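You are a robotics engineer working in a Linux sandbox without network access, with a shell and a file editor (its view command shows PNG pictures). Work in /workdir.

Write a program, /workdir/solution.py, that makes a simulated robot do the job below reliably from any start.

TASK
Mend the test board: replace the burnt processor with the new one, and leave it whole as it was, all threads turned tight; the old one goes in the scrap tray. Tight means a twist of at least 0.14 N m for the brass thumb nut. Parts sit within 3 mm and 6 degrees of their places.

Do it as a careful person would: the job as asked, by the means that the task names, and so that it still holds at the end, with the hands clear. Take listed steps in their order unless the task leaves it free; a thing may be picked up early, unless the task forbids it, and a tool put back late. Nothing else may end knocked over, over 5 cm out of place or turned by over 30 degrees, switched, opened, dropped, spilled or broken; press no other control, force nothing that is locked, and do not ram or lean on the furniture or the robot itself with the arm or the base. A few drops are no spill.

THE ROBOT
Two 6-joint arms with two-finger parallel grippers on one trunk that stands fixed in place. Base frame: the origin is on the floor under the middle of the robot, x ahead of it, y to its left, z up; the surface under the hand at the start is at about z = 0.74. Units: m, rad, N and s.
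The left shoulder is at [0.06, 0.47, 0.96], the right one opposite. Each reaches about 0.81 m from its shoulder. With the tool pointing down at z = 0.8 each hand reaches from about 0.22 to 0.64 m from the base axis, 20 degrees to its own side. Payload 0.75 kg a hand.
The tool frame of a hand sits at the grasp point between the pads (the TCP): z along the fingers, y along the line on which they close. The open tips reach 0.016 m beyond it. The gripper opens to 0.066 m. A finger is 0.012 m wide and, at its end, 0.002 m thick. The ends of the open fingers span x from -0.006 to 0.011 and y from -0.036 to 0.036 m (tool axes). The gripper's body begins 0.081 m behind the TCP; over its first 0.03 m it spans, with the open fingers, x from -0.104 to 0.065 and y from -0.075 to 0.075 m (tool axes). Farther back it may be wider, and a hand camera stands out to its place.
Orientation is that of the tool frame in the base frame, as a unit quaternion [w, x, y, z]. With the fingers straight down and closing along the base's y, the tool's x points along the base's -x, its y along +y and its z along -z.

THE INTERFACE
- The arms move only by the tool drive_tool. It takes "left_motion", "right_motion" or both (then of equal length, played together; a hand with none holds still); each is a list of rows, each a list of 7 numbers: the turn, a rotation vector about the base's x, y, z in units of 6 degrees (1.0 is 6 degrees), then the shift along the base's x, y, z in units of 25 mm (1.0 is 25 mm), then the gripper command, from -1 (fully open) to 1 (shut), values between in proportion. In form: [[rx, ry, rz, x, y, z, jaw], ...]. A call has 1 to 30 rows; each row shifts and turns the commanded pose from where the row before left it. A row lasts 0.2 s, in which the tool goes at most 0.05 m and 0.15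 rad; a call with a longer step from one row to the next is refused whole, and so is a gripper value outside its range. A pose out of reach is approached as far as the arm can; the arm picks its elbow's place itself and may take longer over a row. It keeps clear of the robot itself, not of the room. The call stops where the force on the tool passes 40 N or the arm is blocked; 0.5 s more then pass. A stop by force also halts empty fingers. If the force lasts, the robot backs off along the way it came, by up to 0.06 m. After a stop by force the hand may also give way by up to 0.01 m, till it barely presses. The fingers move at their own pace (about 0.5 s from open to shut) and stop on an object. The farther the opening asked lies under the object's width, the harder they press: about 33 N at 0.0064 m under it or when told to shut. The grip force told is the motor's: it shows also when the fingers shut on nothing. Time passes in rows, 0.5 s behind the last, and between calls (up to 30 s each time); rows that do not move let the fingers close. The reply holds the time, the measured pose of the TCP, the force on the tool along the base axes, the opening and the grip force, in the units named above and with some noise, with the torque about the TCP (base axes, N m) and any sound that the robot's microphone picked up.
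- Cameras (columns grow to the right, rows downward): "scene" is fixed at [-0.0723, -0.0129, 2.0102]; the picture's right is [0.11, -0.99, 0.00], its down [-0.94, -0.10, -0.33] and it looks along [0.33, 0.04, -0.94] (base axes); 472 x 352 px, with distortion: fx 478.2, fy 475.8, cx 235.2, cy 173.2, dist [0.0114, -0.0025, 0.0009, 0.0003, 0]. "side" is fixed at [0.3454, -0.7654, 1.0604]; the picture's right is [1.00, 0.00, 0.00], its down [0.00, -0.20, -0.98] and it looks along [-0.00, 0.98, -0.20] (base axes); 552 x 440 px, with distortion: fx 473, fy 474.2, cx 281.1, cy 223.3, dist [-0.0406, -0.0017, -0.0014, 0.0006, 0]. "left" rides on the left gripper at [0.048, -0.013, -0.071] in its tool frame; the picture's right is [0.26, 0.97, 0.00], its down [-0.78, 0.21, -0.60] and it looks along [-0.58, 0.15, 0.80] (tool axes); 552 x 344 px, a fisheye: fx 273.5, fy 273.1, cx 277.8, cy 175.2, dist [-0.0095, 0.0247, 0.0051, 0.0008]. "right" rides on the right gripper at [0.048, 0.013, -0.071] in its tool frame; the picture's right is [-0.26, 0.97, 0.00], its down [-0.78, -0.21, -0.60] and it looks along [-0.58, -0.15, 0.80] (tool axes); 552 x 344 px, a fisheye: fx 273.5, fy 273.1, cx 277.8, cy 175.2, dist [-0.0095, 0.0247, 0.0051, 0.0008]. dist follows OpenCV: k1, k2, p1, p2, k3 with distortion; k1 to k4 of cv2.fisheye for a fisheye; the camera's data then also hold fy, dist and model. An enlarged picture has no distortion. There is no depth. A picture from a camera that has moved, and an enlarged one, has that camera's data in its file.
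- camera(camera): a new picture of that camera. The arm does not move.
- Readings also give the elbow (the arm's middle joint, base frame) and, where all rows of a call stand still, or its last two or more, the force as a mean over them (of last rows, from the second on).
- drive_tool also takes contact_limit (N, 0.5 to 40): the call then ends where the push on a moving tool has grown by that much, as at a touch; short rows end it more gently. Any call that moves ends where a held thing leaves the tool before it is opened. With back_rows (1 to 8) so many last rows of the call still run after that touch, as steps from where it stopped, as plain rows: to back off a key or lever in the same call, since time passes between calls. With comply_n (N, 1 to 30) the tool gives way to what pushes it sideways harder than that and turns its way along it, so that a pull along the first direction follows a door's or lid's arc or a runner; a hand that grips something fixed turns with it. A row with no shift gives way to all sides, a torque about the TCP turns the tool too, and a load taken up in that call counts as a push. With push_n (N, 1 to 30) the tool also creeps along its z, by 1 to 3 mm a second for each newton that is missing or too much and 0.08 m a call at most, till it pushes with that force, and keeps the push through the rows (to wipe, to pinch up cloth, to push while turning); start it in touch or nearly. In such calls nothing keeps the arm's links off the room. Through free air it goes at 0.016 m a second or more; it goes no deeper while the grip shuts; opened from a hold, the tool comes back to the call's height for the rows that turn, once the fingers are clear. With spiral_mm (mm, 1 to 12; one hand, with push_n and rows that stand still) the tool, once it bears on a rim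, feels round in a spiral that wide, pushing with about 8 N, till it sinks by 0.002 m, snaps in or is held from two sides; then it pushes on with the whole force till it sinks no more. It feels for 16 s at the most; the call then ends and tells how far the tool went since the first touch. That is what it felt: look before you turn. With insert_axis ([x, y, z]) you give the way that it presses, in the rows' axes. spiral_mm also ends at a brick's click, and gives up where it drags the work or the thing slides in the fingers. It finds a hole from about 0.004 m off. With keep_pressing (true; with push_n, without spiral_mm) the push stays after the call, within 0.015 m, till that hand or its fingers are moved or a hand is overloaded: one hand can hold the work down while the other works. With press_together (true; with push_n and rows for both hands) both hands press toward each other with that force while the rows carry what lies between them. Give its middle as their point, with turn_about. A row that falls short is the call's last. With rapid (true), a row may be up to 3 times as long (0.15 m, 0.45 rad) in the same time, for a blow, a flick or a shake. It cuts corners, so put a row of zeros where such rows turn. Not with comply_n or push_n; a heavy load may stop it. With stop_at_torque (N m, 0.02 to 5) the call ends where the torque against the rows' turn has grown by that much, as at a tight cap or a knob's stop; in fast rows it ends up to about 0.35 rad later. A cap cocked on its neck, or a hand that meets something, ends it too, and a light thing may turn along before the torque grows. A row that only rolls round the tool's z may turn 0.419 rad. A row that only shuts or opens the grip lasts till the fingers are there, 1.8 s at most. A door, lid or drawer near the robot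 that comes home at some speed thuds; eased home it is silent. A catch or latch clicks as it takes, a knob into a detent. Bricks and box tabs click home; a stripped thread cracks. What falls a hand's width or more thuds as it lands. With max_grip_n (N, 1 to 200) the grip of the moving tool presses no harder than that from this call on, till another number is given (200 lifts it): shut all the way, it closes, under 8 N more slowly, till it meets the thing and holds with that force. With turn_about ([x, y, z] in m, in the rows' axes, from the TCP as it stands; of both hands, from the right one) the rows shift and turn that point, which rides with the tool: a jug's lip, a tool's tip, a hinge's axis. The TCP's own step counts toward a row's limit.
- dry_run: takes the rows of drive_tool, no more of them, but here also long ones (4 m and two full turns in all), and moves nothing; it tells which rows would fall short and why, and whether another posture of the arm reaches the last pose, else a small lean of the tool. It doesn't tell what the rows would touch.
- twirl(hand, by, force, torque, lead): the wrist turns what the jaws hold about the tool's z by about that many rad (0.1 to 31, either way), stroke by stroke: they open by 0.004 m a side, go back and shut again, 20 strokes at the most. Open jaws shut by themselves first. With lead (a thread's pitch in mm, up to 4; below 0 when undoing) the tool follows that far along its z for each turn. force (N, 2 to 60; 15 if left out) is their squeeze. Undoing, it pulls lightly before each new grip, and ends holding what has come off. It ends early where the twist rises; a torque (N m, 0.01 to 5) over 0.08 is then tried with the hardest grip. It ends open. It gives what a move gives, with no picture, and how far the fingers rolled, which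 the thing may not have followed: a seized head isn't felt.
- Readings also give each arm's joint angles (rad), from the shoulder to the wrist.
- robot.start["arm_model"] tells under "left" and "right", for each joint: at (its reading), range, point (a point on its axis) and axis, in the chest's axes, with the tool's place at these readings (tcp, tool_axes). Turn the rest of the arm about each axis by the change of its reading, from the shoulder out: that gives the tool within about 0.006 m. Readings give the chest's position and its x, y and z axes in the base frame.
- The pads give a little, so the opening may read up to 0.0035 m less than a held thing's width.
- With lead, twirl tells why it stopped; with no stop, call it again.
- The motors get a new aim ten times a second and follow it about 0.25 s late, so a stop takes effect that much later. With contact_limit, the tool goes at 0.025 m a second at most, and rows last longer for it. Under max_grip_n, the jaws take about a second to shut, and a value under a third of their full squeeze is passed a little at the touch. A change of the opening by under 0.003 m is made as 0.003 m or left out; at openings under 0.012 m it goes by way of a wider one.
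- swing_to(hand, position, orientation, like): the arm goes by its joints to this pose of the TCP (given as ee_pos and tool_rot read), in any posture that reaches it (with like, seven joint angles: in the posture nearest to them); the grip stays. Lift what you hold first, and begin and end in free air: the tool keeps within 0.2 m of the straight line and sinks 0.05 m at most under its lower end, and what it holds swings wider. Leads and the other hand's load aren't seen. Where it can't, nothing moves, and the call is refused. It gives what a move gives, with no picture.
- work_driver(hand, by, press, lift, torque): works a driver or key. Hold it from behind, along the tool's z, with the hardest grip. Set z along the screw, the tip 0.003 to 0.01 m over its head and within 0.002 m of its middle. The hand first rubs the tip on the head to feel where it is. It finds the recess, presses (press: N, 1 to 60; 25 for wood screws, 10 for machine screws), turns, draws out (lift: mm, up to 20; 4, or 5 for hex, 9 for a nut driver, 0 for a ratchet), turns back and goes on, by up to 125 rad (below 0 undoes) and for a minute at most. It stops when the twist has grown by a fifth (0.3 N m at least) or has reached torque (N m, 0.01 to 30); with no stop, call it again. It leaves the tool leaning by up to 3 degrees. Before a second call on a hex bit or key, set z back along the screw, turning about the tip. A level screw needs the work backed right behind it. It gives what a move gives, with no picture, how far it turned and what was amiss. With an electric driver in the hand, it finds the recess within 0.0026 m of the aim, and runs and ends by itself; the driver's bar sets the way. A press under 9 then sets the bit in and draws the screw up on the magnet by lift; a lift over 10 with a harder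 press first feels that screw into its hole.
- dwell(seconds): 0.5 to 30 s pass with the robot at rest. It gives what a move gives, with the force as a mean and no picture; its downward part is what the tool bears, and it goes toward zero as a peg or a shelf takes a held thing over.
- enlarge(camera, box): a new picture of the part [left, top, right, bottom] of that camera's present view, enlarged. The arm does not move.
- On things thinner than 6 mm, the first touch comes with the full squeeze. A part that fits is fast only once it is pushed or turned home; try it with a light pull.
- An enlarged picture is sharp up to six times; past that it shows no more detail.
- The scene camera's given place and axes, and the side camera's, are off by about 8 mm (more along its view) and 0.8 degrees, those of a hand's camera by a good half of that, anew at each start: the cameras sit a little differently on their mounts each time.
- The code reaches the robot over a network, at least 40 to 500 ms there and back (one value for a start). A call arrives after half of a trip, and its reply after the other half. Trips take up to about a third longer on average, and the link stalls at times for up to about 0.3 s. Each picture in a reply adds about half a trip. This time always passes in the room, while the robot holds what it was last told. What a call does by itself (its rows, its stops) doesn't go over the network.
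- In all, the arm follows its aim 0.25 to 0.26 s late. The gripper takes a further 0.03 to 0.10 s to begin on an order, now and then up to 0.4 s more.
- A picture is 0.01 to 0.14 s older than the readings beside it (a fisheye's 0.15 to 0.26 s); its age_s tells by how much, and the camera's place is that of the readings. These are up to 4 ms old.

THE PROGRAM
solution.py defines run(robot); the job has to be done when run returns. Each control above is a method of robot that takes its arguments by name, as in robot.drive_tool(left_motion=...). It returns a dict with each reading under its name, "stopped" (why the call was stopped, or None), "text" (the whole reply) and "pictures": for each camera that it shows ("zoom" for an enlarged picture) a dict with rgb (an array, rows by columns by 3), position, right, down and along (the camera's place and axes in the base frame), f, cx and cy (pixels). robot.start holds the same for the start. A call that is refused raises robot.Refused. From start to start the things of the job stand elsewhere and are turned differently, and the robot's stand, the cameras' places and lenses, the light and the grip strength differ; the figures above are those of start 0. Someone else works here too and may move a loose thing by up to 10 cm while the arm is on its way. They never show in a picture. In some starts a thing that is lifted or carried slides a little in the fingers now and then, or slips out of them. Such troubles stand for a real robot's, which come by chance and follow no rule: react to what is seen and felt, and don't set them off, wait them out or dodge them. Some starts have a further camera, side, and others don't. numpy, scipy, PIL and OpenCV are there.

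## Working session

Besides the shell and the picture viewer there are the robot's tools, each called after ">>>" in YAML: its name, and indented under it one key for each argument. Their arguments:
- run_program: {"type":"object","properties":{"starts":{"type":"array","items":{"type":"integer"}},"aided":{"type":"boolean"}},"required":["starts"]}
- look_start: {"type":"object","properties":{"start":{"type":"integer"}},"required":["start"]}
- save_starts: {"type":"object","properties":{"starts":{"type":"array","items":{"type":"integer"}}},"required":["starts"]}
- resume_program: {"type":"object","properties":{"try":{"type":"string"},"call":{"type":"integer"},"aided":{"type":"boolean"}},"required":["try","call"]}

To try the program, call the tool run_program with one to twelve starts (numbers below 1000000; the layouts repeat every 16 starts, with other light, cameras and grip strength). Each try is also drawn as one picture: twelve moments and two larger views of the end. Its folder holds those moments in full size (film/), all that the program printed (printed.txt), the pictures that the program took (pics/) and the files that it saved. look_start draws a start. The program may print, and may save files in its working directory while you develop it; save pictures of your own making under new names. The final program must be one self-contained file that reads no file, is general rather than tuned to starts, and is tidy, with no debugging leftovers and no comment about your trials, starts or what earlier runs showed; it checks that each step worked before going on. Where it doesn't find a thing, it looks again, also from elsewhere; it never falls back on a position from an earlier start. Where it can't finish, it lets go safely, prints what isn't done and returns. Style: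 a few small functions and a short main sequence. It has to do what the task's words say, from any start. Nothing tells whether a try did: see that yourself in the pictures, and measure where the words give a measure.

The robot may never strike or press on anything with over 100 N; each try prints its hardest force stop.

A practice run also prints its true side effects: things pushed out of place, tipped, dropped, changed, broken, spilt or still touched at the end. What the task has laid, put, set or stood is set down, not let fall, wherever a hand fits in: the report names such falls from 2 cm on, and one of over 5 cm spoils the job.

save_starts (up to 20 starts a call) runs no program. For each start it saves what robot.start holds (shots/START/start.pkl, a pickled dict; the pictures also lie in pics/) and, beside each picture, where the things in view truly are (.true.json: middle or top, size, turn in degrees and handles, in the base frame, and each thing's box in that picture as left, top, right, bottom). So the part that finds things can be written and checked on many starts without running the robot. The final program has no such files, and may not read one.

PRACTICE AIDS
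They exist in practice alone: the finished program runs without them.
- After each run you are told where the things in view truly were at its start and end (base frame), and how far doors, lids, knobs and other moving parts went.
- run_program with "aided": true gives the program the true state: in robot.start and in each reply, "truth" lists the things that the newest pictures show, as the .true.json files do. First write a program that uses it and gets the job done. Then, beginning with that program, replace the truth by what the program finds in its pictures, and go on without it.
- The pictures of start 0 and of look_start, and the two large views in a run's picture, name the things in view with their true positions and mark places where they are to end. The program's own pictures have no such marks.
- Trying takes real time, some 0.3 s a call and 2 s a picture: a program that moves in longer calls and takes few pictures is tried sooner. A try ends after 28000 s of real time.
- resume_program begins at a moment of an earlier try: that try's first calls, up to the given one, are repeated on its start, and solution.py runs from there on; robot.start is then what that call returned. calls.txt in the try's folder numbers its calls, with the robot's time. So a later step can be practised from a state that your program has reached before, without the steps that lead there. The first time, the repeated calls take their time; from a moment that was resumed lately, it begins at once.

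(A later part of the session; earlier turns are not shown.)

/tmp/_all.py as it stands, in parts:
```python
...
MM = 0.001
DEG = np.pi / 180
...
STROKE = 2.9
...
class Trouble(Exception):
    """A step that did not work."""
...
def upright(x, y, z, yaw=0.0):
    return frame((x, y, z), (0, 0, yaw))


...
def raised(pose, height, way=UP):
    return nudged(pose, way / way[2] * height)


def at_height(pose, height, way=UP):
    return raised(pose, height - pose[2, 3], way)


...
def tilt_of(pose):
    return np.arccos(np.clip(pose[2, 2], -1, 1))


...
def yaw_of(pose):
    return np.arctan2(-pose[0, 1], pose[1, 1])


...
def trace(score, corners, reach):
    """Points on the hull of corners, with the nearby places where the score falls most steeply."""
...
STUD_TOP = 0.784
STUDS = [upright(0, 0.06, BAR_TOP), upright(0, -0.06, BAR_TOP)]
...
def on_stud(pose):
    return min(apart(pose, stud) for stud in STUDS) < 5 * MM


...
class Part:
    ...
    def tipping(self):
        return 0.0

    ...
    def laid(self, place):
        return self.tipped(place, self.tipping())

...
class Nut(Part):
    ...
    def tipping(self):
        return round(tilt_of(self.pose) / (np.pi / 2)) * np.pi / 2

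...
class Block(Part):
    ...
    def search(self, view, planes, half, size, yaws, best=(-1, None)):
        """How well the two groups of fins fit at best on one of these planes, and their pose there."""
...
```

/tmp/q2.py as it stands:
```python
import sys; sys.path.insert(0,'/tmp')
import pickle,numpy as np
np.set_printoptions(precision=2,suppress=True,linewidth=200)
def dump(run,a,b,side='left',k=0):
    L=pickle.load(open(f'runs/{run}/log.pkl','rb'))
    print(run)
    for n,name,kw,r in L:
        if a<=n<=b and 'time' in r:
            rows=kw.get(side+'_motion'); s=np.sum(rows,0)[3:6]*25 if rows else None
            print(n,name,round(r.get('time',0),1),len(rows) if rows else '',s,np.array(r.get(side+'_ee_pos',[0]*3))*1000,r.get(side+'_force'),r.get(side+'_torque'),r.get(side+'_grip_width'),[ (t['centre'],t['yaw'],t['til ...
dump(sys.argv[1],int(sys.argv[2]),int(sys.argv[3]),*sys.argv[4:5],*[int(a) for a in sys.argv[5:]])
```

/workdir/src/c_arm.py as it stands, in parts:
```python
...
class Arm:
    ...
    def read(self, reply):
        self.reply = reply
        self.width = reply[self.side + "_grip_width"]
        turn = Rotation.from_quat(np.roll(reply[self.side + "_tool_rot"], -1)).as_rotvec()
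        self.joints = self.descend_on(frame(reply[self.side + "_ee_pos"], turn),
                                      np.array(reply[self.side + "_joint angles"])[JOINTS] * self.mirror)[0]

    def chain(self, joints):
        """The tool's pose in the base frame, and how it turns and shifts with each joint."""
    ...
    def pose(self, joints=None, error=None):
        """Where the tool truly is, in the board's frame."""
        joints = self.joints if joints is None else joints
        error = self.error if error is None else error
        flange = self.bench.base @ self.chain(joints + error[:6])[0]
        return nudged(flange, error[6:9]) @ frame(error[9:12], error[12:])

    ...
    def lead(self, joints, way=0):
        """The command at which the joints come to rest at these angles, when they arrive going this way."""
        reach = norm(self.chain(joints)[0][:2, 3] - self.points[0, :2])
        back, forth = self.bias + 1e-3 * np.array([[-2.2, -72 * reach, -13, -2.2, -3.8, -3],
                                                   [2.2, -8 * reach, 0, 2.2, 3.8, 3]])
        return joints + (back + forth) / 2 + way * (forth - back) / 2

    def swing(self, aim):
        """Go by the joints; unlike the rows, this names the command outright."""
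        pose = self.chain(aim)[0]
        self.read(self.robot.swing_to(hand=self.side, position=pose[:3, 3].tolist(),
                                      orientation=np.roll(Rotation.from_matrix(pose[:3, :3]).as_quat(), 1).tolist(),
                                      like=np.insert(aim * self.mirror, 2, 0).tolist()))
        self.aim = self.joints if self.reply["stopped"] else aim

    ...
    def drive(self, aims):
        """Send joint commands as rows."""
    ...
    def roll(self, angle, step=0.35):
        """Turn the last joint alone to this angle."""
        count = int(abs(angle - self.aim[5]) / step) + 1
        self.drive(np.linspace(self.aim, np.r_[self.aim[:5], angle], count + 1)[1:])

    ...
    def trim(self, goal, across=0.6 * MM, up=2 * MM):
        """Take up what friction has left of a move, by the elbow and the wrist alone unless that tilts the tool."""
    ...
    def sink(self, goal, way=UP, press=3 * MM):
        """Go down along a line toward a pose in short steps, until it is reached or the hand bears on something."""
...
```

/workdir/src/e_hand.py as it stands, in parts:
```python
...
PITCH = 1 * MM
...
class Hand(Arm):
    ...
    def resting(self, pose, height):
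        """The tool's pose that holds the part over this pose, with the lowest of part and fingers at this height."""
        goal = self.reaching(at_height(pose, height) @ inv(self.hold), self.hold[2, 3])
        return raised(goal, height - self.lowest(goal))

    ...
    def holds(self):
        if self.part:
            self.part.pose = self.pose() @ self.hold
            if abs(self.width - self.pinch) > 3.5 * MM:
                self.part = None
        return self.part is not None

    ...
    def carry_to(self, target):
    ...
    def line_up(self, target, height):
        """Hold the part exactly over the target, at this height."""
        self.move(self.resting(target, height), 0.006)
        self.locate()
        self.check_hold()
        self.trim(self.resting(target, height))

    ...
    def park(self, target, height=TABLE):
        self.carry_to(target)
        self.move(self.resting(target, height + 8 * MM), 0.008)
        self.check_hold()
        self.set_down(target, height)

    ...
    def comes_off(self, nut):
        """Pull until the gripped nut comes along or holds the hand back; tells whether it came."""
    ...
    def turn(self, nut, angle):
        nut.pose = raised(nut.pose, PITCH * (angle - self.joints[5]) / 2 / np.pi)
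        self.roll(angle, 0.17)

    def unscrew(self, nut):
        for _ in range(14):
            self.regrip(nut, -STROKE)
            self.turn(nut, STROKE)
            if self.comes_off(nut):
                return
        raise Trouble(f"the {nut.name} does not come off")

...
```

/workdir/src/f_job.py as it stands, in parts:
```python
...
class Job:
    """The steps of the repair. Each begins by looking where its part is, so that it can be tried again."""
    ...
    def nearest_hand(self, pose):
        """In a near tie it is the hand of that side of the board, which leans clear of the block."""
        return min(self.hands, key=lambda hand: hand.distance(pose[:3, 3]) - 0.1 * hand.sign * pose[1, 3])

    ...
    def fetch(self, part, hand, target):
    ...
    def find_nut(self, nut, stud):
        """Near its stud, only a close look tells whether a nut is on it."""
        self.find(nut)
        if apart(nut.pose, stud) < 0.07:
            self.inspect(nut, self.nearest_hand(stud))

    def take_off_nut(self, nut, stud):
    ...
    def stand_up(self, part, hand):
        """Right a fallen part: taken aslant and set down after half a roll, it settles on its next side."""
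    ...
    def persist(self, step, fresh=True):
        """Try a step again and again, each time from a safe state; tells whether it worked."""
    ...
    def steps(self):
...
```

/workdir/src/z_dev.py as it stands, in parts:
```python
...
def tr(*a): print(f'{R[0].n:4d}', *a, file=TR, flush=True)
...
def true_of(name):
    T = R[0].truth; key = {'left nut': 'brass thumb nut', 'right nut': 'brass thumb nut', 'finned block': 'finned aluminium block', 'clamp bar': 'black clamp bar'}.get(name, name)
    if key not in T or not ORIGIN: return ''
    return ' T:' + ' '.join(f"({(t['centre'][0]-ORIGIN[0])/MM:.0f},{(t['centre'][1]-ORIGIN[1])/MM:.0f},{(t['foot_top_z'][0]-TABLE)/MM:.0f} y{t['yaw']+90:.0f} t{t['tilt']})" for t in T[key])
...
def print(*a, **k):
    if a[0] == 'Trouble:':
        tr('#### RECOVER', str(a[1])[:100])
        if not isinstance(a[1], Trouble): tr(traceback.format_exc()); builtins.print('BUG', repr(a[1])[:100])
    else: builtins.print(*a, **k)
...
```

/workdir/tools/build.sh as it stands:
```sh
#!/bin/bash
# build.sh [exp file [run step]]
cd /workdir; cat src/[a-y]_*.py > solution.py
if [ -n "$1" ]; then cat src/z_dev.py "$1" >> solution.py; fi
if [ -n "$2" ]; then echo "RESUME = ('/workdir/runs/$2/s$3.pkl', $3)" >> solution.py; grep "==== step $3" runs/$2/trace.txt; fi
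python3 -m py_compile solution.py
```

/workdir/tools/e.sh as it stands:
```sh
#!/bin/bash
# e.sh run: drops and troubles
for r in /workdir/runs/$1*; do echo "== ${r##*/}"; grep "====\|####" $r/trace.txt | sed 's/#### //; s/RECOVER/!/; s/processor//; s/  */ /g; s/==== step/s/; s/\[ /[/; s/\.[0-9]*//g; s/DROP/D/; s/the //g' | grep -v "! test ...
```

```bash
cd /workdir && rm -rf bak/src_083 && cp -r src bak/src_083 && tools/e.sh 083 120 | head -70
```

```text
== 083_start259

== 083_start263

== 083_start267

s5 565 ! stopped in row 1 (left hand): held thing left tool; commanded pose is now measured o
== 083_start278

s1 148 ! stopped in row 1 (left hand): force on tool passed its limit at 40 N (readings are from 
s1 237 ! stopped in row 3 (left hand): force on tool passed its limit at 40 N (readings are from 
s4 573 ! burnt slipped from fingers
== 083_start288

s4 442 ! burnt is not as it should be
s8 870 ! right nut does not catch its thread+
== 083_start411

s8 879 ! right nut does not catch its thread
s81001 ! something is in way at right nut
s81140 ! right nut does not catch its thread
s81348 ! right nut is not as it should be
== 083_start412

s4 445 ! burnt is not as it should be
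s8 953 ! right nut does not catch its thread
== 083_start413

s111159 ! right nut does not get tight
```

```bash
cd /workdir && f() { awk -v a=$2 -v b=$3 '$1+0>=a && $1+0<=b' runs/083_start$1/trace.txt | grep -v "scrap tray" | cut -c1-${4:-190}; }; echo 288; f 288 845 990; echo 412;  f 412 930 960
```

```text
288
 848 fit: right nut [  0.1 -58.6  57.8] y0.2 t0.3 d[ 0.1 -0.1 -0.1] m0.92 of 1 T:(0,60,38 y195 t0) (0,-58,58 y166 t0)
 848 check_hold: [-1.5  0.  24.1] tilt [0.6 0.2]
 849 roll: q2.90 lag -4 T-0.03 z81.6 w20.6
 854 fit: right nut [ -1.7 -58.6  51.5] y165.1 t0.8 d[0.  0.  0.1] m0.94 of 1 T:(0,60,38 y195 t0) (-1,-58,51 y-29 t0)
 854 check_hold: [-1.5 -0.  24. ] tilt [1.2 0.3]
 862 trim: 8 calls, miss [-0.5 -0.3 -0.6]
 868 sink: -1.3,0.6,11.5 -2.3,1.8,6.4 -0.0,-0.2,6.1 -0.1,-0.2,5.9 -0.2,-0.2,6.0 -0.2,-0.2,5.9 F10.8
 868 lower: l [  0.4 -61.1  67.9] y119.4 t178.9 F[ 5.7 -6.5 10.8] w20.2 g32.5 off [-0.2 -0.2 -0.1]
 869 roll: q-2.89 lag 7 T0.03 z67.7 w20.2
 870 comes_off: True l [  0.8 -60.6  71.5] y148.8 t179.3 F[ 1.7 -0.3 -6.5] w20.2 g32.5
 870 #### RECOVER the right nut does not catch its thread
 886 sink: -0.3,0.7,34.8 -0.5,1.2,31.8 -0.3,0.0,31.0 -0.0,0.0,29.3 -0.0,-0.1,26.7 -0.2,0.2,24.2 -0.3,-0.1,22.1 -0.8,1.3,18.5 0.0,-0.3,15.7 0.5,-0.8,15.4 0.5,-0.8,15.4 0.2,-0.9,15.6 0.4,-0.9,
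 895 find: right nut [ -75.1 -136.3    0.7] y-0.2 t0.0 T:(0,60,38 y195 t0) (-76,-135,0 y14 t0)
 897 find: right nut [ -75.1 -136.     0.7] y-0.2 t0.0 T:(0,60,38 y195 t0) (-76,-135,0 y14 t0)
 903 fit: right nut [ -75.8 -135.5    0.2] y0.6 t0.6 d[-1.4  0.5 -0.4] m0.96 of 1 T:(0,60,38 y195 t0) (-76,-135,0 y14 t0)
 909 fit: right nut [ -75.8 -135.5    0.6] y1.1 t0.3 d[0.1 0.  0.4] m0.98 of 1 T:(0,60,38 y195 t0) (-76,-135,0 y14 t0)
 922 trim: 13 calls, miss [0.3 0.1 0.6]
 931 sink: -0.2,1.6,15.9 -0.3,0.9,12.4 0.3,0.6,11.8 0.4,-0.2,11.3 -0.6,2.0,6.4 -1.4,2.6,3.0 0.4,-0.8,2.8 0.7,-1.2,1.9 -0.2,0.1,-1.6 F1.7
 931 lower: l [ -76.  -135.4   22.5] y-43.9 t179.7 F[-4.3  8.1  1.7] w34.0 g0.2 off [-0.2  0.1 -1.6]
 933 close_on: l [ -76.8 -133.9   19.9] y-44.1 t179.5 F[-1.3  2.2  2. ] w20.6 g32.0
 935 fit: right nut [ -74.8 -134.7   25.5] y1.2 t0.2 d[ 0.2 -0.2 -0.6] m0.97 of 1 T:(0,60,38 y195 t0) (-75,-134,26 y14 t0)
 935 check_hold: [-2.3  0.  19.8] tilt [0.7 0.1]
 942 fit: right nut [ -1.2 -57.6  55.4] y0.2 t0.5 d[-0.1  0.   0.1] m0.90 of 1 T:(0,60,38 y195 t0) (-1,-58,55 y13 t1)
 942 check_hold: [-2.2 -0.  19.7] tilt [0.5 0.2]
 943 roll: q2.90 lag -4 T-0.01 z75.0 w20.6
 948 fit: right nut [ -0.7 -58.6  52.8] y165.0 t1.1 d[-0.2  0.3 -0.1] m0.97 of 1 T:(0,60,38 y195 t0) (0,-58,53 y178 t0)
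 948 check_hold: [-2.6 -0.  19.9] tilt [1.6 0.3]
 960 sink: -0.6,0.3,11.6 -1.1,0.9,7.8 -0.9,0.5,6.9 -0.7,0.4,6.9 -0.6,0.3,7.0 -0.5,0.3,7.0 F12.8
 960 lower: l [  0.6 -61.4  64.9] y119.8 t179.0 F[-2.2  1.9 12.8] w20.6 g32.3 off [-0.5  0.3  1. ]
 961 roll: q-2.89 lag 12 T0.13 z59.0 w20.6
 963 comes_off: True l [ -7.6 -64.9  65.5] y148.9 t178.9 F[ 2.3 -1.8 -7. ] w20.6 g31.6
 963 #### RECOVER the right nut does not catch its thread
 976 sink: -0.1,1.2,35.4 -0.2,1.9,32.6 -1.1,2.3,26.9 0.1,-0.2,26.8 0.5,-1.0,26.1 -0.2,0.2,22.9 -0.3,0.4,22.3 0.1,-0.2,20.6 0.2,-0.5,20.6 0.3,-0.5,20.6 F8.9
 987 find: right nut [ -82.5 -142.     0. ] y0.3 t0.0 T:(0,60,38 y195 t0) (-83,-141,0 y205 t0)
 989 find: right nut [ -82.5 -142.     0. ] y0.3 t0.0 T:(0,60,38 y195 t0) (-83,-141,0 y205 t0)
412
 933 fit: right nut [ -0.1 -58.1  56.6] y0.2 t0.5 d[ 0. -0. -0.] m0.91 of 1 T:(0,60,38 y158 t0) (0,-58,56 y163 t1)
 933 check_hold: [-1.9  0.1 24. ] tilt [0.8 0. ]
 934 roll: q2.89 lag -7 T0.08 z80.8 w20.4
 939 fit: right nut [  0.  -59.   54.2] y160.4 t0.7 d[-0.   0.1  0. ] m0.93 of 1 T:(0,60,38 y158 t0) (0,-59,54 y-37 t0)
 939 check_hold: [-1.9  0.  24. ] tilt [1.6 0.2]
 951 sink: -0.8,0.2,12.9 -1.2,1.2,9.9 1.1,0.0,7.3 0.8,0.4,5.9 1.2,0.0,5.8 1.3,-0.2,5.8 1.3,-0.3,5.8 F9.1
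 951 lower: l [  1.9 -61.4  67.9] y115.8 t178.5 F[-0.5  0.4  9.1] w20.7 g33.2 off [ 1.3 -0.3 -0.2]
 952 roll: q-2.89 lag 8 T0.04 z61.2 w20.4
 953 comes_off: True l [-10.1 -64.6  65.7] y143.6 t178.8 F[ 2.7 -2.9 -6.3] w20.4 g32.3
 953 #### RECOVER the right nut does not catch its thread
```

```bash
cd /workdir && cat > tools/threads.py <<'E'
import re,glob,sys,numpy as np
rows=[]
for d in sorted(sum([glob.glob(f'/workdir/runs/{p}_start*') for p in sys.argv[1:]],[])):
    try: L=open(d+'/trace.txt').read().split('\n')
    except: continue
    step=0
    for i,l in enumerate(L):
        m=re.search(r'==== step (\d+)',l)
        if m: step=int(m[1])
        if step in (7,8) and 'comes_off' in l and 'roll: q-2' in L[i-1] and 'lower' in L[i-2]:
            j=i-2
            while 'check_hold' not in L[j]: j-=1
            nums=lambda s:[float(x) for x in re.findall(r'-?\d+\.?\d*',s)]
            h=nums(L[j].split('check_hold:')[1]); off=nums(L[i-2].split('off')[1]); F=nums(L[i-2].split('F[')[1])[:3]
            fit=L[j-1]; est=nums(fit.split('nut [')[1])[:3]; T=[nums(t)[:3] for t in re.findall(r'\(([^)]*)\)',fit)]
            t=min(T,key=lambda t:np.hypot(t[0]-est[0],t[1]-est[1])) if T else est
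            tilt=nums(L[i-2].split(' t')[1])[0]; z0=nums(L[i-2].split('[')[1])[2]; z1=nums(L[i-1].split(' z')[1])[0]
            rows.append((d.split('/')[-1],step,'True' not in l,h[0],h[2],h[3],off[0],off[1],off[2],t[0]-est[0],t[1]-est[1],F[2],180-tilt,z1-z0))
print(len(rows),sum(not r[2] for r in rows))
fmt=lambda r:f'{r[0]} s{r[1]} {"ok  " if r[2] else "FAIL"} hx{r[3]:5.1f} hz{r[4]:5.1f} ht{r[5]:5.1f} off{r[6]:5.1f}{r[7]:5.1f}{r[8]:5.1f} err{r[9]:5.1f}{r[10]:5.1f} F{r[11]:5.1f} lean{r[12]:4.1f} dz{r[13]:5.1f}'
for r in rows:
    if not r[2]: print(fmt(r))
ok=np.array([r[3:] for r in rows if r[2]]); np.set_printoptions(precision=1,suppress=True)
for q in (2,10,50,90,98): print(q,np.percentile(ok,q,axis=0))
A=np.array([r[2:] for r in rows],float)
for lo,hi in ((0,.5),(.5,1),(1,1.5),(1.5,2),(2,3),(3,9)):
    m=(abs(A[:,1])>=lo)&(abs(A[:,1])<hi); print('hx',lo,hi,m.sum(),(A[m,0]==0).sum())
E
python3 tools/threads.py 078 079 080 083
```

```text
72 8
078_start269 s7 FAIL hx -0.6 hz 23.4 ht  1.4 off  1.5 -0.5 -0.2 err  0.7 -0.1 F 14.3 lean 1.9 dz -0.4
079_start281 s7 FAIL hx  0.4 hz 23.7 ht  0.9 off  0.8 -0.9 -0.6 err  0.3  0.5 F 11.5 lean 0.8 dz -2.7
079_start290 s7 FAIL hx  0.0 hz 23.2 ht  0.2 off  1.0  0.2  0.1 err  0.5  0.0 F 11.1 lean 0.5 dz -0.3
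083_start288 s8 FAIL hx -1.5 hz 24.0 ht  1.2 off -0.2 -0.2 -0.1 err  0.7  0.6 F 10.8 lean 1.1 dz -0.2
083_start288 s8 FAIL hx -2.6 hz 19.9 ht  1.6 off -0.5  0.3  1.0 err  0.7  0.6 F 12.8 lean 1.0 dz -5.9
083_start411 s8 FAIL hx -0.6 hz 24.5 ht  0.4 off  1.1  2.2 -6.0 err -0.2  0.9 F  3.8 lean 6.6 dz -2.1
083_start411 s8 FAIL hx -2.4 hz 20.2 ht  0.6 off  0.0  0.4 -6.1 err -0.6  0.9 F  1.6 lean 7.5 dz -1.4
083_start412 s8 FAIL hx -1.9 hz 24.0 ht  1.6 off  1.3 -0.3 -0.2 err  0.0  0.0 F  9.1 lean 1.5 dz -6.7
2 [-2.7 21.6 -0.  -1.2 -1.  -1.9 -0.6 -0.5  6.3  0.2 -4.5]
10 [-1.8 22.3  0.2 -0.7 -0.8 -1.3 -0.3 -0.2  8.7  0.4 -2.3]
50 [-0.2 23.4  0.7 -0.3 -0.2 -0.9  0.4  0.3 12.6  1.  -1.4]
90 [ 1.  24.5  1.7  0.2  0.4 -0.1  0.8  0.8 16.1  2.2 -1.1]
98 [ 1.7 26.7  1.8  0.3  1.   0.9  1.1  1.1 17.   8.4 -0.8]
hx 0 0.5 25 2
hx 0.5 1 17 2
hx 1 1.5 13 0
hx 1.5 2 9 2
hx 2 3 7 2
hx 3 9 1 0
```

```bash
cd /workdir && f() { awk -v a=$2 -v b=$3 '$1+0>=a && $1+0<=b' runs/083_start$1/trace.txt | grep -v "scrap tray\|find:\|set_aside" | sed 's/T:(0,60[^)]*)/T:/' | cut -c1-${4:-200}; }; f 411 845 882; echo; f 411 960 1003; echo;  f 411 1105 1142; echo; f 411 1215 1350 | head -40
```

```text
 851 sink: -0.2,2.2,13.1 -0.1,1.6,9.0 -0.0,1.3,7.0 0.2,-0.6,6.8 1.0,-1.6,6.7 -0.3,-0.2,3.0 -0.7,0.3,0.6 F2.8
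 851 lower: l [-142.3 -104.9   24.9] y-40.8 t179.6 F[-6.1 13.1  2.8] w34.0 g0.1 off [-0.7  0.3  0.6]
 852 close_on: l [-142.3 -104.9   24.8] y-40.8 t179.6 F[-7.6 14.4  2.3] w20.6 g33.0
 854 fit: right nut [-141.9 -104.2   24.8] y4.4 t0.1 d[-0.   0.2 -0.5] m0.97 of 1 T: (-141,-105,24 y136 t0)
 854 check_hold: [-0.7  0.1 24.5] tilt [0.7 0.2]
 861 fit: right nut [ -1.3 -58.   56.3] y-0.0 t7.6 d[-0.  -0.1 -0.1] m0.87 of 15 T: (-2,-57,54 y132 t7)
 861 check_hold: [-0.8 -0.  24.5] tilt [0.9 0.5]
 862 roll: q2.90 lag -4 T0.03 z75.2 w20.6
 867 fit: right nut [ -0.8 -59.9  50.3] y162.6 t6.5 d[ 0.1 -0.1  0.1] m0.98 of 1 T: (-1,-59,48 y-66 t6)
 867 check_hold: [-0.6 -0.  24.5] tilt [0.4 0.5]
 877 sink: -0.3,1.0,10.6 -1.2,1.3,7.0 0.4,-0.8,6.1 0.2,-0.6,5.5 1.1,2.2,-0.0 F3.8
 877 lower: l [ -0.4 -56.1  63. ] y117.2 t173.4 F[ 10.9 -12.2   3.8] w20.4 g32.7 off [ 1.1  2.2 -6. ]
 878 roll: q-2.90 lag 4 T-0.03 z60.9 w20.4
 879 comes_off: True l [  1.5 -55.3  67.9] y145.7 t173.3 F[ 14.8 -16.8  -5.2] w20.4 g33.5
 879 #### RECOVER the right nut does not catch its thread

 960 fit: right nut [ -68.8 -151.5   15.1] y149.6 t85.5 d[-1.3  0.4  4.3] m0.74 of 5 T: (-78,-147,-3 y150 t90)
 966 fit: right nut [ -69.7 -151.2   13.1] y149.9 t87.9 d[-0.9  0.3 -2. ] m0.56 of 1 T: (-78,-147,-3 y150 t90)
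 985 sink: -0.5,-0.2,28.3 -1.8,0.9,24.8 -0.2,0.7,23.1 1.3,-0.4,23.0 0.5,-0.1,20.4 0.5,0.7,17.8 0.6,-1.2,16.4 0.1,-0.7,14.3 -0.5,-0.3,12.7 -0.4,-0.2,10.2 -1.5,0.2,7.6 -0.3,-1.0,6.4 1.3,-0.6,4.2 -0.2,0.
 985 lower: l [ -86.7 -140.4   16. ] y150.2 t144.5 F[-6.1 14.4  4.7] w34.4 g0.1 off [ 3.4 -0.9 -5.3]
 987 close_on: l [ -86.2 -139.6   15.1] y150.2 t144.7 F[-3.3  7.   2.6] w20.2 g32.8
 989 fit: right nut [ -68.2 -149.7   39.5] y149.8 t89.1 d[ 0.9 -0.3 -0.3] m0.66 of 15 T: (-77,-144,24 y150 t90)
 989 check_hold: [15.8 -0.1 14. ] tilt [-46.3  -0.2]
 996 fit: right nut [ -84.9 -148.4   35.9] y-29.8 t9.1 d[ 2.1 -2.1  6.4] m0.84 of 15 T: (-84,-148,27 y-44 t8)
 996 check_hold: [ 9.2 -0.9 11.8] tilt [-47.5   1.3]
 998 fit: right nut [ -82.7 -150.1   13. ] y-29.8 t3.7 d[ 2.3 -2.3  4.1] m0.64 of 15 T: (-85,-148,0 y-44 t5)
 998 check_hold: [ 4.  -1.6 11.6] tilt [-46.    1.5]
1001 sink: 2.1,-2.1,11.3 2.3,-2.4,11.3 2.8,-2.8,11.0 F11.1
1001    xx lower: something is in the way at the right nut
1001 #### RECOVER something is in the way at the right nut

1113 sink: -0.1,0.4,16.7 -0.0,0.4,15.0 0.1,0.2,11.4 -0.3,0.8,8.8 0.2,0.3,7.3 -0.6,1.3,3.2 0.2,-0.7,2.8 0.4,-1.1,2.0 -0.6,0.3,-2.0 F2.2
1113 lower: l [-144.7 -105.9   21.9] y-45.2 t179.5 F[-5.   8.4  2.2] w34.0 g0.0 off [-0.6  0.3 -2. ]
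1115 close_on: l [-145.5 -104.8   20. ] y-45.3 t179.5 F[ 0.9 -2.2  4.1] w20.6 g33.1
1117 fit: right nut [-144.7 -105.    24. ] y0.1 t0.4 d[ 0.2 -0.2 -0.5] m0.99 of 1 T: (-144,-105,24 y-14 t0)
1117 check_hold: [-2.5  0.1 20.1] tilt [ 1. -0.]
1124 fit: right nut [ -0.4 -56.7  56.9] y-0.4 t6.9 d[-0.1 -0.  -0. ] m0.87 of 15 T: (-1,-56,55 y-15 t6)
1124 check_hold: [-2.4 -0.  20.1] tilt [0.9 0.2]
1125 roll: q2.90 lag -3 T-0.01 z76.7 w20.6
1130 fit: right nut [ -2.4 -56.9  46.9] y162.5 t6.1 d[-0.  -0.  -0.1] m0.97 of 1 T: (-3,-56,45 y148 t6)
1130 check_hold: [-2.4  0.  20.2] tilt [0.6 0.2]
1138 sink: -1.3,0.9,10.9 -2.1,1.6,5.2 -0.4,0.6,1.8 -0.4,0.6,1.7 0.0,0.4,-0.1 F1.6
1138 lower: l [ -0.5 -59.7  59. ] y117.2 t172.5 F[-14.9  15.9   1.6] w20.2 g35.1 off [ 0.   0.4 -6.1]
1139 roll: q-2.89 lag 6 T0.03 z57.6 w19.9
1140 comes_off: True l [  0.7 -59.9  66.3] y145.1 t172.1 F[  9.3 -10.1  -5.4] w19.9 g32.9
1140 #### RECOVER the right nut does not catch its thread

1215 sink: -1.3,1.5,7.6 -0.1,-0.5,7.4 0.1,-0.8,7.2 0.2,-1.0,7.3 F8.7
1215 lower: l [ -89.  -147.3   23. ] y149.5 t166.6 F[-10.1  16.8   8.7] w20.2 g33.1 off [ 0.2 -1.   1.3]
1225 fit: right nut [ -74.4 -164.4   14.7] y148.3 t86.8 d[-1.6  0.1  2.6] m0.75 of 5 T: (-83,-159,-5 y-31 t90)
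1231 fit: right nut [ -75.2 -164.4   12.6] y148.7 t90.0 d[-0.8 -0.  -2.1] m0.71 of 1 T: (-83,-159,-5 y-31 t90)
1252 sink: -1.7,0.8,25.7 -0.3,-0.1,25.3 -0.2,0.8,23.6 -0.3,0.1,20.7 -1.0,0.7,18.9 0.1,-0.6,17.7 0.7,-0.1,16.2 -0.1,0.6,14.1 0.5,-1.9,12.6 -0.4,-0.2,9.2 0.7,0.9,7.5 0.8,-0.3,6.1 -0.4,0.7,3.3 -0.4,-0.9,
1252 lower: l [ -93.5 -154.6   15. ] y149.0 t142.9 F[-5.9 15.1  5.4] w34.0 g0.0 off [ 2.2 -2.3 -5. ]
1253 close_on: l [ -93.2 -154.6   15. ] y149.0 t142.8 F[-4.3  9.2  4.9] w20.2 g33.0
1255 fit: right nut [ -75.4 -164.1   38. ] y149.0 t91.2 d[0.3 0.1 0.3] m0.63 of 15 T: (-84,-159,20 y-31 t90)
1255 check_hold: [15.2 -0.2 14.2] tilt [-46.5  -0.1]
1262 fit: right nut [ -85.9 -149.4   28.5] y-30.2 t4.2 d[ 0.5 -0.4 -0. ] m0.92 of 1 T: (-83,-150,27 y196 t5)
1262 check_hold: [14.8 -0.3 14.7] tilt [-45.3   0.1]
1264 fit: right nut [ -87.4 -148.2    6.5] y-30.0 t6.5 d[-0.  -0.   0.1] m0.45 of 15 T: (-85,-150,4 y196 t7)
1264 check_hold: [14.8 -0.4 14.6] tilt [-45.5   0.1]
1269 sink: -1.2,1.0,9.0 0.1,0.4,8.9 -0.3,-0.2,7.7 0.0,-0.3,6.9 0.1,-0.6,6.9 F9.9
1269 lower: l [ -86.4 -149.3   22.3] y-30.7 t133.4 F[-5.  11.8  9.9] w20.2 g32.9 off [ 0.1 -0.6  0.9]
1284 fit: right nut [ -85.  -151.     0.2] y-31.0 t0.1 d[-0.9 -0.9 -0.7] m0.98 of 1 T: (-84,-151,0 y196 t0)
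1290 fit: right nut [ -84.8 -150.5    0.6] y-30.9 t0.2 d[0.1 0.5 0.4] m0.99 of 1 T: (-84,-151,0 y196 t0)
1303 trim: 13 calls, miss [-0.4 -0.5  0.4]
1313 sink: -0.5,-0.7,17.9 -0.5,-0.8,15.8 -1.0,-1.3,12.5 -0.3,0.0,10.9 -0.7,-0.6,7.9 0.6,0.6,6.9 0.3,0.2,4.0 0.2,0.3,2.8 0.4,0.4,1.5 0.7,0.8,-0.0 F3.7
1313 lower: r [ -84.1 -149.7   24.1] y59.1 t179.8 F[-2.3 -3.1  3.7] w34.0 g0.1 off [ 0.7  0.8 -0. ]
1314 close_on: r [ -84.2 -149.8   23.5] y59.1 t179.7 F[-7.6 -8.3  3.9] w20.2 g32.9
1316 fit: right nut [ -85.8 -151.9   25.6] y-31.0 t0.4 d[-0.   0.  -0.5] m0.98 of 1 T: (-85,-152,25 y196 t0)
1316 check_hold: [ 0.8  0.1 23.4] tilt [ 0.9 -0.2]
1321 fit: right nut [-155.7 -111.    27. ] y-0.0 t0.2 d[ 0.   0.1 -0. ] m0.97 of 1 T: (-155,-111,27 y227 t1)
1321 check_hold: [ 0.8  0.  23.5] tilt [ 1.1 -0.2]
1323 fit: right nut [-155.  -111.4    6.4] y-0.0 t0.4 d[ 0. -0.  0.] m0.98 of 1 T: (-153,-110,6 y227 t1)
1323 check_hold: [ 0.8  0.  23.4] tilt [ 1.  -0.1]
1328 sink: 0.0,0.6,10.3 -0.7,-0.5,7.2 -0.5,-0.6,6.2 -0.5,-0.5,6.2 -0.4,-0.3,6.1 F12.9
1328 lower: r [-154.4 -110.1   23.5] y90.3 t178.6 F[-3.7 -6.3 12.9] w20.2 g33.5 off [-0.4 -0.3  0.1]
1342 fit: right nut [-154.2 -111.5   -0.1] y-0.0 t0.4 d[-1.6  0.4 -0.2] m0.98 of 1 T: (-154,-111,0 y227 t0)
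1348 fit: FAIL right nut [-154.2 -111.5   -0.1] y-0.0 t0.0 d[0. 0. 0.] m0.00 of 1 T: (-160,-200,-4 y267 t90)
1348 #### RECOVER the right nut is not as it should be
```

```bash
cd /workdir && cat > exp/peek.py <<'E'
def experiment(robot):
    r = robot.enlarge(camera='left', box=[190, 60, 370, 240])
    print([(t['centre'], t['yaw'], t['tilt'], t['foot_top_z']) for t in r['truth'] if 'nut' in t['name']])
E
tools/build.sh exp/peek.py; python3 /tmp/q2.py 083_start411 867 879 left 1 | cut -c1-170
```

```text
083_start411
868 drive_tool 1281.2 1 [ 0.16 -0.18  4.15] [459.8   5.8 813.5] [8.2, -9.8, -0.4] [0.17, 0.18, 0.0] 0.0206 [([0.46, 0.004, 0.799], -156.0, 6)]
869 drive_tool 1282.3 1 [ 0.74 -0.41  4.45] [459.1   6.5 812.4] [-7.0, 8.0, -4.0] [-0.27, -0.18, 0.04] 0.0206 [([0.46, 0.005, 0.798], -156.0, 6)]
870 drive_tool 1283.3 1 [ 1.19 -0.85  5.36] [461.8   4.9 821.6] [-11.1, 11.8, -2.5] [-0.28, -0.11, 0.02] 0.0206 [([0.462, 0.003, 0.807], -156.0, 7)]
871 drive_tool 1284.4 1 [-0.7  0.1 -2.1] [461.9   4.5 822.4] [-2.9, 2.9, -0.9] [0.07, -0.09, 0.02] 0.0206 [([0.462, 0.002, 0.808], -156.0, 7)]
872 drive_tool 1285.5 1 [-0.77  0.42 -2.74] [461.4   4.9 819.2] [10.8, -12.1, 0.2] [0.33, 0.15, -0.02] 0.0206 [([0.462, 0.003, 0.805], -156.0, 7)]
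873 drive_tool 1286.5 1 [ -2.69   2.46 -14.62] [460.6   6.  813.6] [-2.9, 2.9, 2.6] [0.11, 0.2, 0.01] 0.0206 [([0.461, 0.004, 0.799], -156.0, 6)]
874 drive_tool 1287.6 1 [ 0.23 -0.67 -1.9 ] [459.7   6.3 810. ] [-9.0, 10.4, 2.0] [0.17, 0.19, 0.02] 0.0206 [([0.46, 0.005, 0.796], -156.0, 6)]
875 drive_tool 1288.6 1 [ 0.85 -0.88 -1.82] [461.4   4.3 809.1] [2.1, -3.4, 3.6] [0.28, 0.12, -0.01] 0.0206 [([0.465, -0.003, 0.798], 180.0, 57)]
876 drive_tool 1289.7 1 [-0.61  0.69 -2.14] [461.1   4.5 808.5] [2.7, -3.0, 2.8] [0.09, 0.14, 0.01] 0.0206 [([0.465, -0.003, 0.797], 180.0, 57)]
877 drive_tool 1290.8 1 [-0.6   0.69 -2.13] [462.    7.3 803. ] [10.9, -12.2, 3.8] [0.19, 0.25, 0.0] 0.0204 [([0.465, 0.0, 0.792], -178.0, 62)]
878 drive_tool 1297.6 29 [-0.03 -0.04  0.  ] [463.5  10.2 800.9] [-6.3, 8.9, 0.6] [0.08, -0.03, -0.03] 0.0204 [([0.469, 0.005, 0.79], -149.0, 63)]
879 drive_tool 1298.7 1 [ 6.93  0.27 24.31] [463.8   8.1 807.9] [14.8, -16.8, -5.2] [0.02, -0.14, -0.02] 0.0204 [([0.47, 0.003, 0.797], -150.0, 63)]
```

>>> resume_program:
  try: "083_start411"
  call: 877
  aided: true

```text
start 411: the program ran to its end; ended at 1292 s after 1 calls; force stops 0; side effects: rig nut b is still touched; picture: runs/084_start411/film.png
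truly, at the start (base frame, m): new processor middle [0.302, 0.016, 0.755], turned -81.0 degrees; finned aluminium block middle [0.462, 0.062, 0.78], turned -90.0 degrees; black clamp bar middle [0.462, 0.062, 0.773], turned -90.0 degrees; brass thumb nut middle [0.462, 0.122, 0.788], turned -90.0 degrees; brass thumb nut middle [0.462, 0.002, 0.788], turned -90.0 degrees; rig scrap top [0.487, -0.138, 0.744], turned -90.0 degrees; pink chip rest middle [0.302, 0.016, 0.746], turned -81.0 degrees; scrap tray middle [0.487, -0.138, 0.751], turned -90.0 degrees; pink chip rest middle [0.312, 0.267, 0.746], turned -90.0 degrees; black blower middle [0.317, -0.315, 0.745], turned -98.0 degrees; disk caddy middle [0.437, -0.313, 0.745], turned -87.0 degrees; swab tube middle [0.365, 0.457, 0.781], turned -90.0 degrees; test board leaflet middle [0.693, -0.077, 0.873], turned -91.0 degrees; green swab lid middle [0.365, 0.513, 0.748], turned -90.0 degrees; copper heat pipe middle [0.547, -0.408, 0.753], turned -90.0 degrees; yellow dusting brush middle [0.365, 0.57, 0.785], turned -90.0 degrees
truly, at the end (base frame, m): new processor middle [0.462, 0.062, 0.761], turned -90.0 degrees; finned aluminium block middle [0.462, 0.062, 0.78], turned -90.0 degrees; black clamp bar middle [0.462, 0.062, 0.774], turned -90.0 degrees; brass thumb nut middle [0.462, 0.122, 0.789], turned 85.0 degrees; brass thumb nut middle [0.466, 0.0, 0.792], turned -178.0 degrees; burnt processor middle [0.477, -0.147, 0.746], turned -90.0 degrees; rig scrap top [0.486, -0.138, 0.744], turned -90.0 degrees; scrap tray middle [0.486, -0.138, 0.751], turned -90.0 degrees; pink chip rest middle [0.302, 0.016, 0.746], turned -81.0 degrees; test board leaflet middle [0.693, -0.077, 0.873], turned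 -91.0 degrees; blue main board middle [0.377, -0.46, 0.748], turned -88.0 degrees; pink chip rest middle [0.312, 0.267, 0.746], turned -90.0 degrees; disk caddy middle [0.437, -0.313, 0.745], turned -87.0 degrees; black blower middle [0.317, -0.315, 0.745], turned -98.0 degrees; pink cooler rest middle [0.547, -0.41, 0.748], turned -90.0 degrees; copper heat pipe middle [0.547, -0.408, 0.753], turned -90.0 degrees
[([0.462, 0.122, 0.789], 85.0, 0, [0.778, 0.799]), ([0.466, 0.0, 0.792], -178.0, 62, [0.773, 0.81])]
```

```bash
cd /workdir && python3 /tmp/q2.py 083_start411 1131 1140 left 1 | cut -c1-170;  python3 /tmp/q2.py 083_start412 945 953 left 1 | cut -c1-170; python3 /tmp/q2.py 083_start288 955 963 left 1 | cut -c1-170; grep -n "comes_off" runs/083_start411/trace.txt | tail -2; awk '$1+0>=1690 && $1+0<=1800' runs/083_start411/trace.txt | grep "sink\|hold\|comes" | tail -5 | cut -c1-200
```

```text
083_start411
1131 drive_tool 1638.5 1 [ 0.79 -0.9   5.28] [459.8   5.7 807.3] [-9.7, 10.6, -0.6] [-0.04, -0.22, 0.02] 0.0206 [([0.459, 0.006, 0.797], 58.0, 6)]
1132 drive_tool 1639.6 1 [ 1.53 -1.7   6.16] [460.6   4.  812.1] [-10.1, 12.9, -2.0] [-0.35, -0.14, -0.01] 0.0206 [([0.46, 0.004, 0.802], 58.0, 7)]
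1133 drive_tool 1640.7 1 [ 1.02 -0.5   2.26] [461.4   3.2 815.3] [-10.4, 12.9, -0.1] [-0.17, 0.01, 0.02] 0.0206 [([0.461, 0.003, 0.805], 58.0, 7)]
1134 drive_tool 1641.8 1 [ -2.99   3.7  -15.07] [460.7   4.2 809.8] [4.2, -4.1, 2.4] [0.18, 0.26, -0.02] 0.0206 [([0.46, 0.004, 0.8], 58.0, 7)]
1135 drive_tool 1642.8 1 [ 0.9  -0.65 -1.84] [459.9   4.9 804.1] [-15.8, 16.9, 1.0] [-0.15, -0.08, 0.03] 0.0206 [([0.459, 0.005, 0.794], 58.0, 6)]
1136 drive_tool 1643.8 1 [ 1.45 -1.13 -1.73] [461.6   3.9 800.7] [1.1, -0.4, 0.5] [0.1, 0.18, 0.02] 0.0199 [([0.466, -0.007, 0.794], 98.0, 48)]
1137 drive_tool 1644.9 1 [ 0.27 -0.39 -1.92] [461.6   3.9 800.6] [-10.3, 12.0, 1.9] [0.05, 0.15, 0.05] 0.0199 [([0.467, -0.007, 0.794], 98.0, 48)]
1138 drive_tool 1646.2 1 [-0.59  0.67 -2.14] [462.    3.8 798.8] [-14.9, 15.9, 1.6] [-0.22, -0.12, 0.0] 0.0202 [([0.467, -0.007, 0.793], 97.0, 51)]
1139 drive_tool 1652.9 29 [-0.03 -0.04  0.  ] [462.8   4.3 797.4] [2.3, -2.9, 2.7] [-0.04, 0.01, 0.03] 0.0199 [([0.471, -0.003, 0.792], 119.0, 54)]
1140 drive_tool 1654.0 1 [ 4.17 -2.83 25.56] [463.2   3.6 806.1] [9.3, -10.1, -5.4] [-0.01, -0.07, -0.03] 0.0199 [([0.472, -0.004, 0.801], 119.0, 53)]
083_start412
945 drive_tool 1132.5 1 [ -3.67   3.   -16.46] [412.4  51.9 815.3] [1.7, -2.1, 3.8] [0.25, 0.17, 0.0] 0.0204 [([0.411, 0.053, 0.801], -127.0, 1)]
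946 drive_tool 1133.4 1 [ 0.56 -0.17 -1.99] [412.   52.9 812.3] [-3.0, 3.8, 2.3] [0.24, 0.14, -0.02] 0.0204 [([0.411, 0.054, 0.798], -127.0, 0)]
947 drive_tool 1134.2 1 [ 0.84 -0.87 -1.96] [414.3  51.7 809.7] [-0.2, 1.2, 2.9] [0.17, 0.21, 0.01] 0.0207 [([0.414, 0.051, 0.797], -127.0, 22)]
948 drive_tool 1135.1 1 [-0.77 -0.03 -2.01] [414.   52.1 808.3] [-6.9, 9.0, 3.2] [-0.22, -0.16, 0.0] 0.0207 [([0.414, 0.051, 0.796], -127.0, 22)]
949 drive_tool 1136.1 1 [-0.55 -0.3  -1.99] [414.4  51.7 808.2] [4.5, -5.1, 9.1] [0.37, 0.15, -0.05] 0.0207 [([0.414, 0.051, 0.796], -127.0, 23)]
950 drive_tool 1136.9 1 [-0.56  0.66 -2.03] [414.5  51.5 808.2] [6.5, -6.8, 11.4] [0.31, 0.25, -0.03] 0.0207 [([0.414, 0.051, 0.796], -127.0, 23)]
951 drive_tool 1137.7 1 [-0.56  0.66 -2.02] [414.5  51.4 808.2] [-0.5, 0.4, 9.1] [0.12, 0.11, -0.02] 0.0207 [([0.414, 0.051, 0.796], -127.0, 23)]
952 drive_tool 1144.3 29 [-0.02 -0.03  0.  ] [402.6  48.2 801.5] [-6.7, 4.5, 7.2] [-0.14, -0.13, 0.04] 0.0204 [([0.402, 0.047, 0.789], -97.0, 21)]
953 drive_tool 1145.1 1 [-4.3  -9.   24.63] [402.4  48.2 806. ] [2.7, -2.9, -6.3] [-0.01, -0.12, -0.03] 0.0204 [([0.402, 0.048, 0.794], -98.0, 21)]
083_start288
955 drive_tool 1264.2 1 [ -3.24   1.78 -16.34] [416.1  56.5 810.3] [2.2, -1.7, 3.1] [0.21, 0.19, -0.03] 0.0206 [([0.412, 0.053, 0.8], 88.0, 1)]
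956 drive_tool 1265.1 1 [ 0.41 -0.21 -2.01] [415.6  57.1 806.6] [-1.0, 1.5, 2.9] [0.22, 0.2, -0.02] 0.0206 [([0.411, 0.053, 0.796], 88.0, 1)]
957 drive_tool 1266.1 1 [ 0.76 -0.65 -2.01] [415.8  56.7 805.6] [4.3, -4.7, 11.5] [0.28, 0.34, 0.0] 0.0206 [([0.412, 0.052, 0.795], 87.0, 13)]
958 drive_tool 1267.0 1 [-0.57  0.65 -2.  ] [416.   56.6 805.6] [4.2, -4.6, 12.1] [0.26, 0.31, 0.03] 0.0206 [([0.412, 0.052, 0.795], 87.0, 13)]
959 drive_tool 1268.0 1 [-0.56  0.64 -1.99] [416.1  56.5 805.7] [-2.3, 1.8, 10.9] [0.13, 0.06, 0.02] 0.0206 [([0.412, 0.052, 0.795], 87.0, 13)]
960 drive_tool 1269.0 1 [-0.56  0.64 -1.99] [416.2  56.5 805.7] [-2.2, 1.9, 12.8] [0.26, 0.3, 0.01] 0.0206 [([0.412, 0.052, 0.795], 87.0, 13)]
961 drive_tool 1275.6 29 [-0.02 -0.03  0.  ] [409.   52.6 799.9] [0.4, -4.4, 9.1] [-0.23, -0.04, 0.13] 0.0206 [([0.404, 0.048, 0.789], 116.0, 12)]
962 drive_tool 1276.5 1 [-2.23 -9.99 26.33] [408.2  53.8 802.3] [2.4, -1.3, -6.1] [-0.3, -0.16, 0.02] 0.0206 [([0.403, 0.049, 0.791], 116.0, 11)]
963 drive_tool 1277.5 1 [-0.41 -0.18  2.51] [408.   53.2 806.4] [2.3, -1.8, -7.0] [-0.17, -0.25, -0.05] 0.0206 [([0.403, 0.048, 0.796], 116.0, 11)]
375:1140 comes_off: True l [  0.7 -59.9  66.3] y145.1 t172.1 F[  9.3 -10.1  -5.4] w19.9 g32.9
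518:1650 comes_off: False l [ -1.3 -59.2  59.5] y145.6 t172.3 F[-9.2 10.   2.4] w20.2 g32.7
1765 sink: -0.4,0.5,15.2 -0.3,1.0,13.2 -0.4,0.8,6.4 -0.3,1.1,5.0 -0.1,0.3,2.9 0.1,-0.3,1.1 0.9,-1.2,1.0 F2.6
```

```bash
cd /workdir && cat > exp/threads.py <<'E'
RESUME = None
def arc_press(self, goal, press=3 * MM):
    way = self.bench.base[:3, :3] @ self.chain(self.joints)[1][3:, 1]
    self.trim(at_height(goal, self.pose()[2, 3], way), 0.4 * MM)
    plan, lags, log = self.joints, [0.0, 0.0], []
    step = np.eye(6)[1] * -2 * MM / way[2]
    while self.pose()[2, 3] > goal[2, 3] - 5 * MM:
        lag = lags[-1] - np.median(lags)
        if lag > 3 * press or lag > press and self.reply[self.side + "_force"][2] > 5: break
        plan = plan + step
        self.drive([np.where(step, self.lead(plan, np.sign(step)), self.aim)])
        lags.append(self.pose()[2, 3] - self.pose(plan)[2, 3])
        log.append((self.pose() - at_height(goal, self.pose()[2, 3], way))[:3, 3] * (1, 1, 0) + (0, 0, self.pose()[2, 3] - goal[2, 3]))
    tr('arc:', *[f'{p[0]/MM:.1f},{p[1]/MM:.1f},{p[2]/MM:.1f}' for p in log], f'F{self.reply[self.side + "_force"][2]}')
def attempt(self, stud, variant):
    nut = self.part; angle = STROKE if variant in 'AC' else np.pi / 2
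    self.roll(angle); self.swing(self.aim)
    place = upright(*stud[:3, 3], yaw_of(self.pose() @ self.hold))
    self.line_up(place, STUD_TOP + (10 if variant in 'AB' else 7) * MM)
    goal = self.resting(place, STUD_TOP); hold = self.hold
    if variant in 'AB': self.sink(raised(goal, -6 * MM))
    else: arc_press(self, goal)
    off = (self.pose() - goal)[:3, 3] / MM; T = true_of('right nut').split(') ')[-1]
    self.part, nut.pose = None, at_height(stud, STUD_TOP - PITCH)
    self.roll(-STROKE, 0.2)
    came = self.comes_off(nut)
    tr(f'#### TRY {variant} {"FAIL" if came else "ok"} off {off} hx {hold[0,3]/MM:.1f} lean {180 - tilt_of(self.pose())/DEG:.1f}', T, true_of('right nut').split(') ')[-1])
    if came: raise Trouble('no catch')
    self.turn(nut, STROKE)
    if not self.comes_off(nut): self.unscrew(nut)
def experiment(robot):
    job = Job(robot); steps = job.steps()
    for k in (0, 2):
        tr(f'==== step {k}')
        if not job.persist(steps[k][1]): return print('FAILED at', k)
    nut, stud = job.nuts[1], STUDS[1]; hand = job.nearest_hand(stud); todo = list('ABCDBCDACDABDABC' * 2)
    def go():
        while todo:
            if not hand.holds():
                fallen = nut.tipping(); job.find_nut(nut, stud)
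                if on_stud(nut.pose): job.take_off_nut(nut, stud)
                elif fallen or nut.tipping(): job.stand_up(nut, hand)
                job.fetch(nut, hand, stud)
                if nut.tipping(): raise Trouble('fallen')
            hand.carry_to(stud)
            attempt(hand, stud, todo.pop(0))
            if len(todo) % 4 == 0: hand.park(nut.laid(job.spare))
    for k in range(3):
        if job.persist(go, fresh=not k): break
    job.persist(job.clear_view, fresh=False)
    print('DONE')
E
tools/build.sh exp/threads.py
```

```text
(no output)
```

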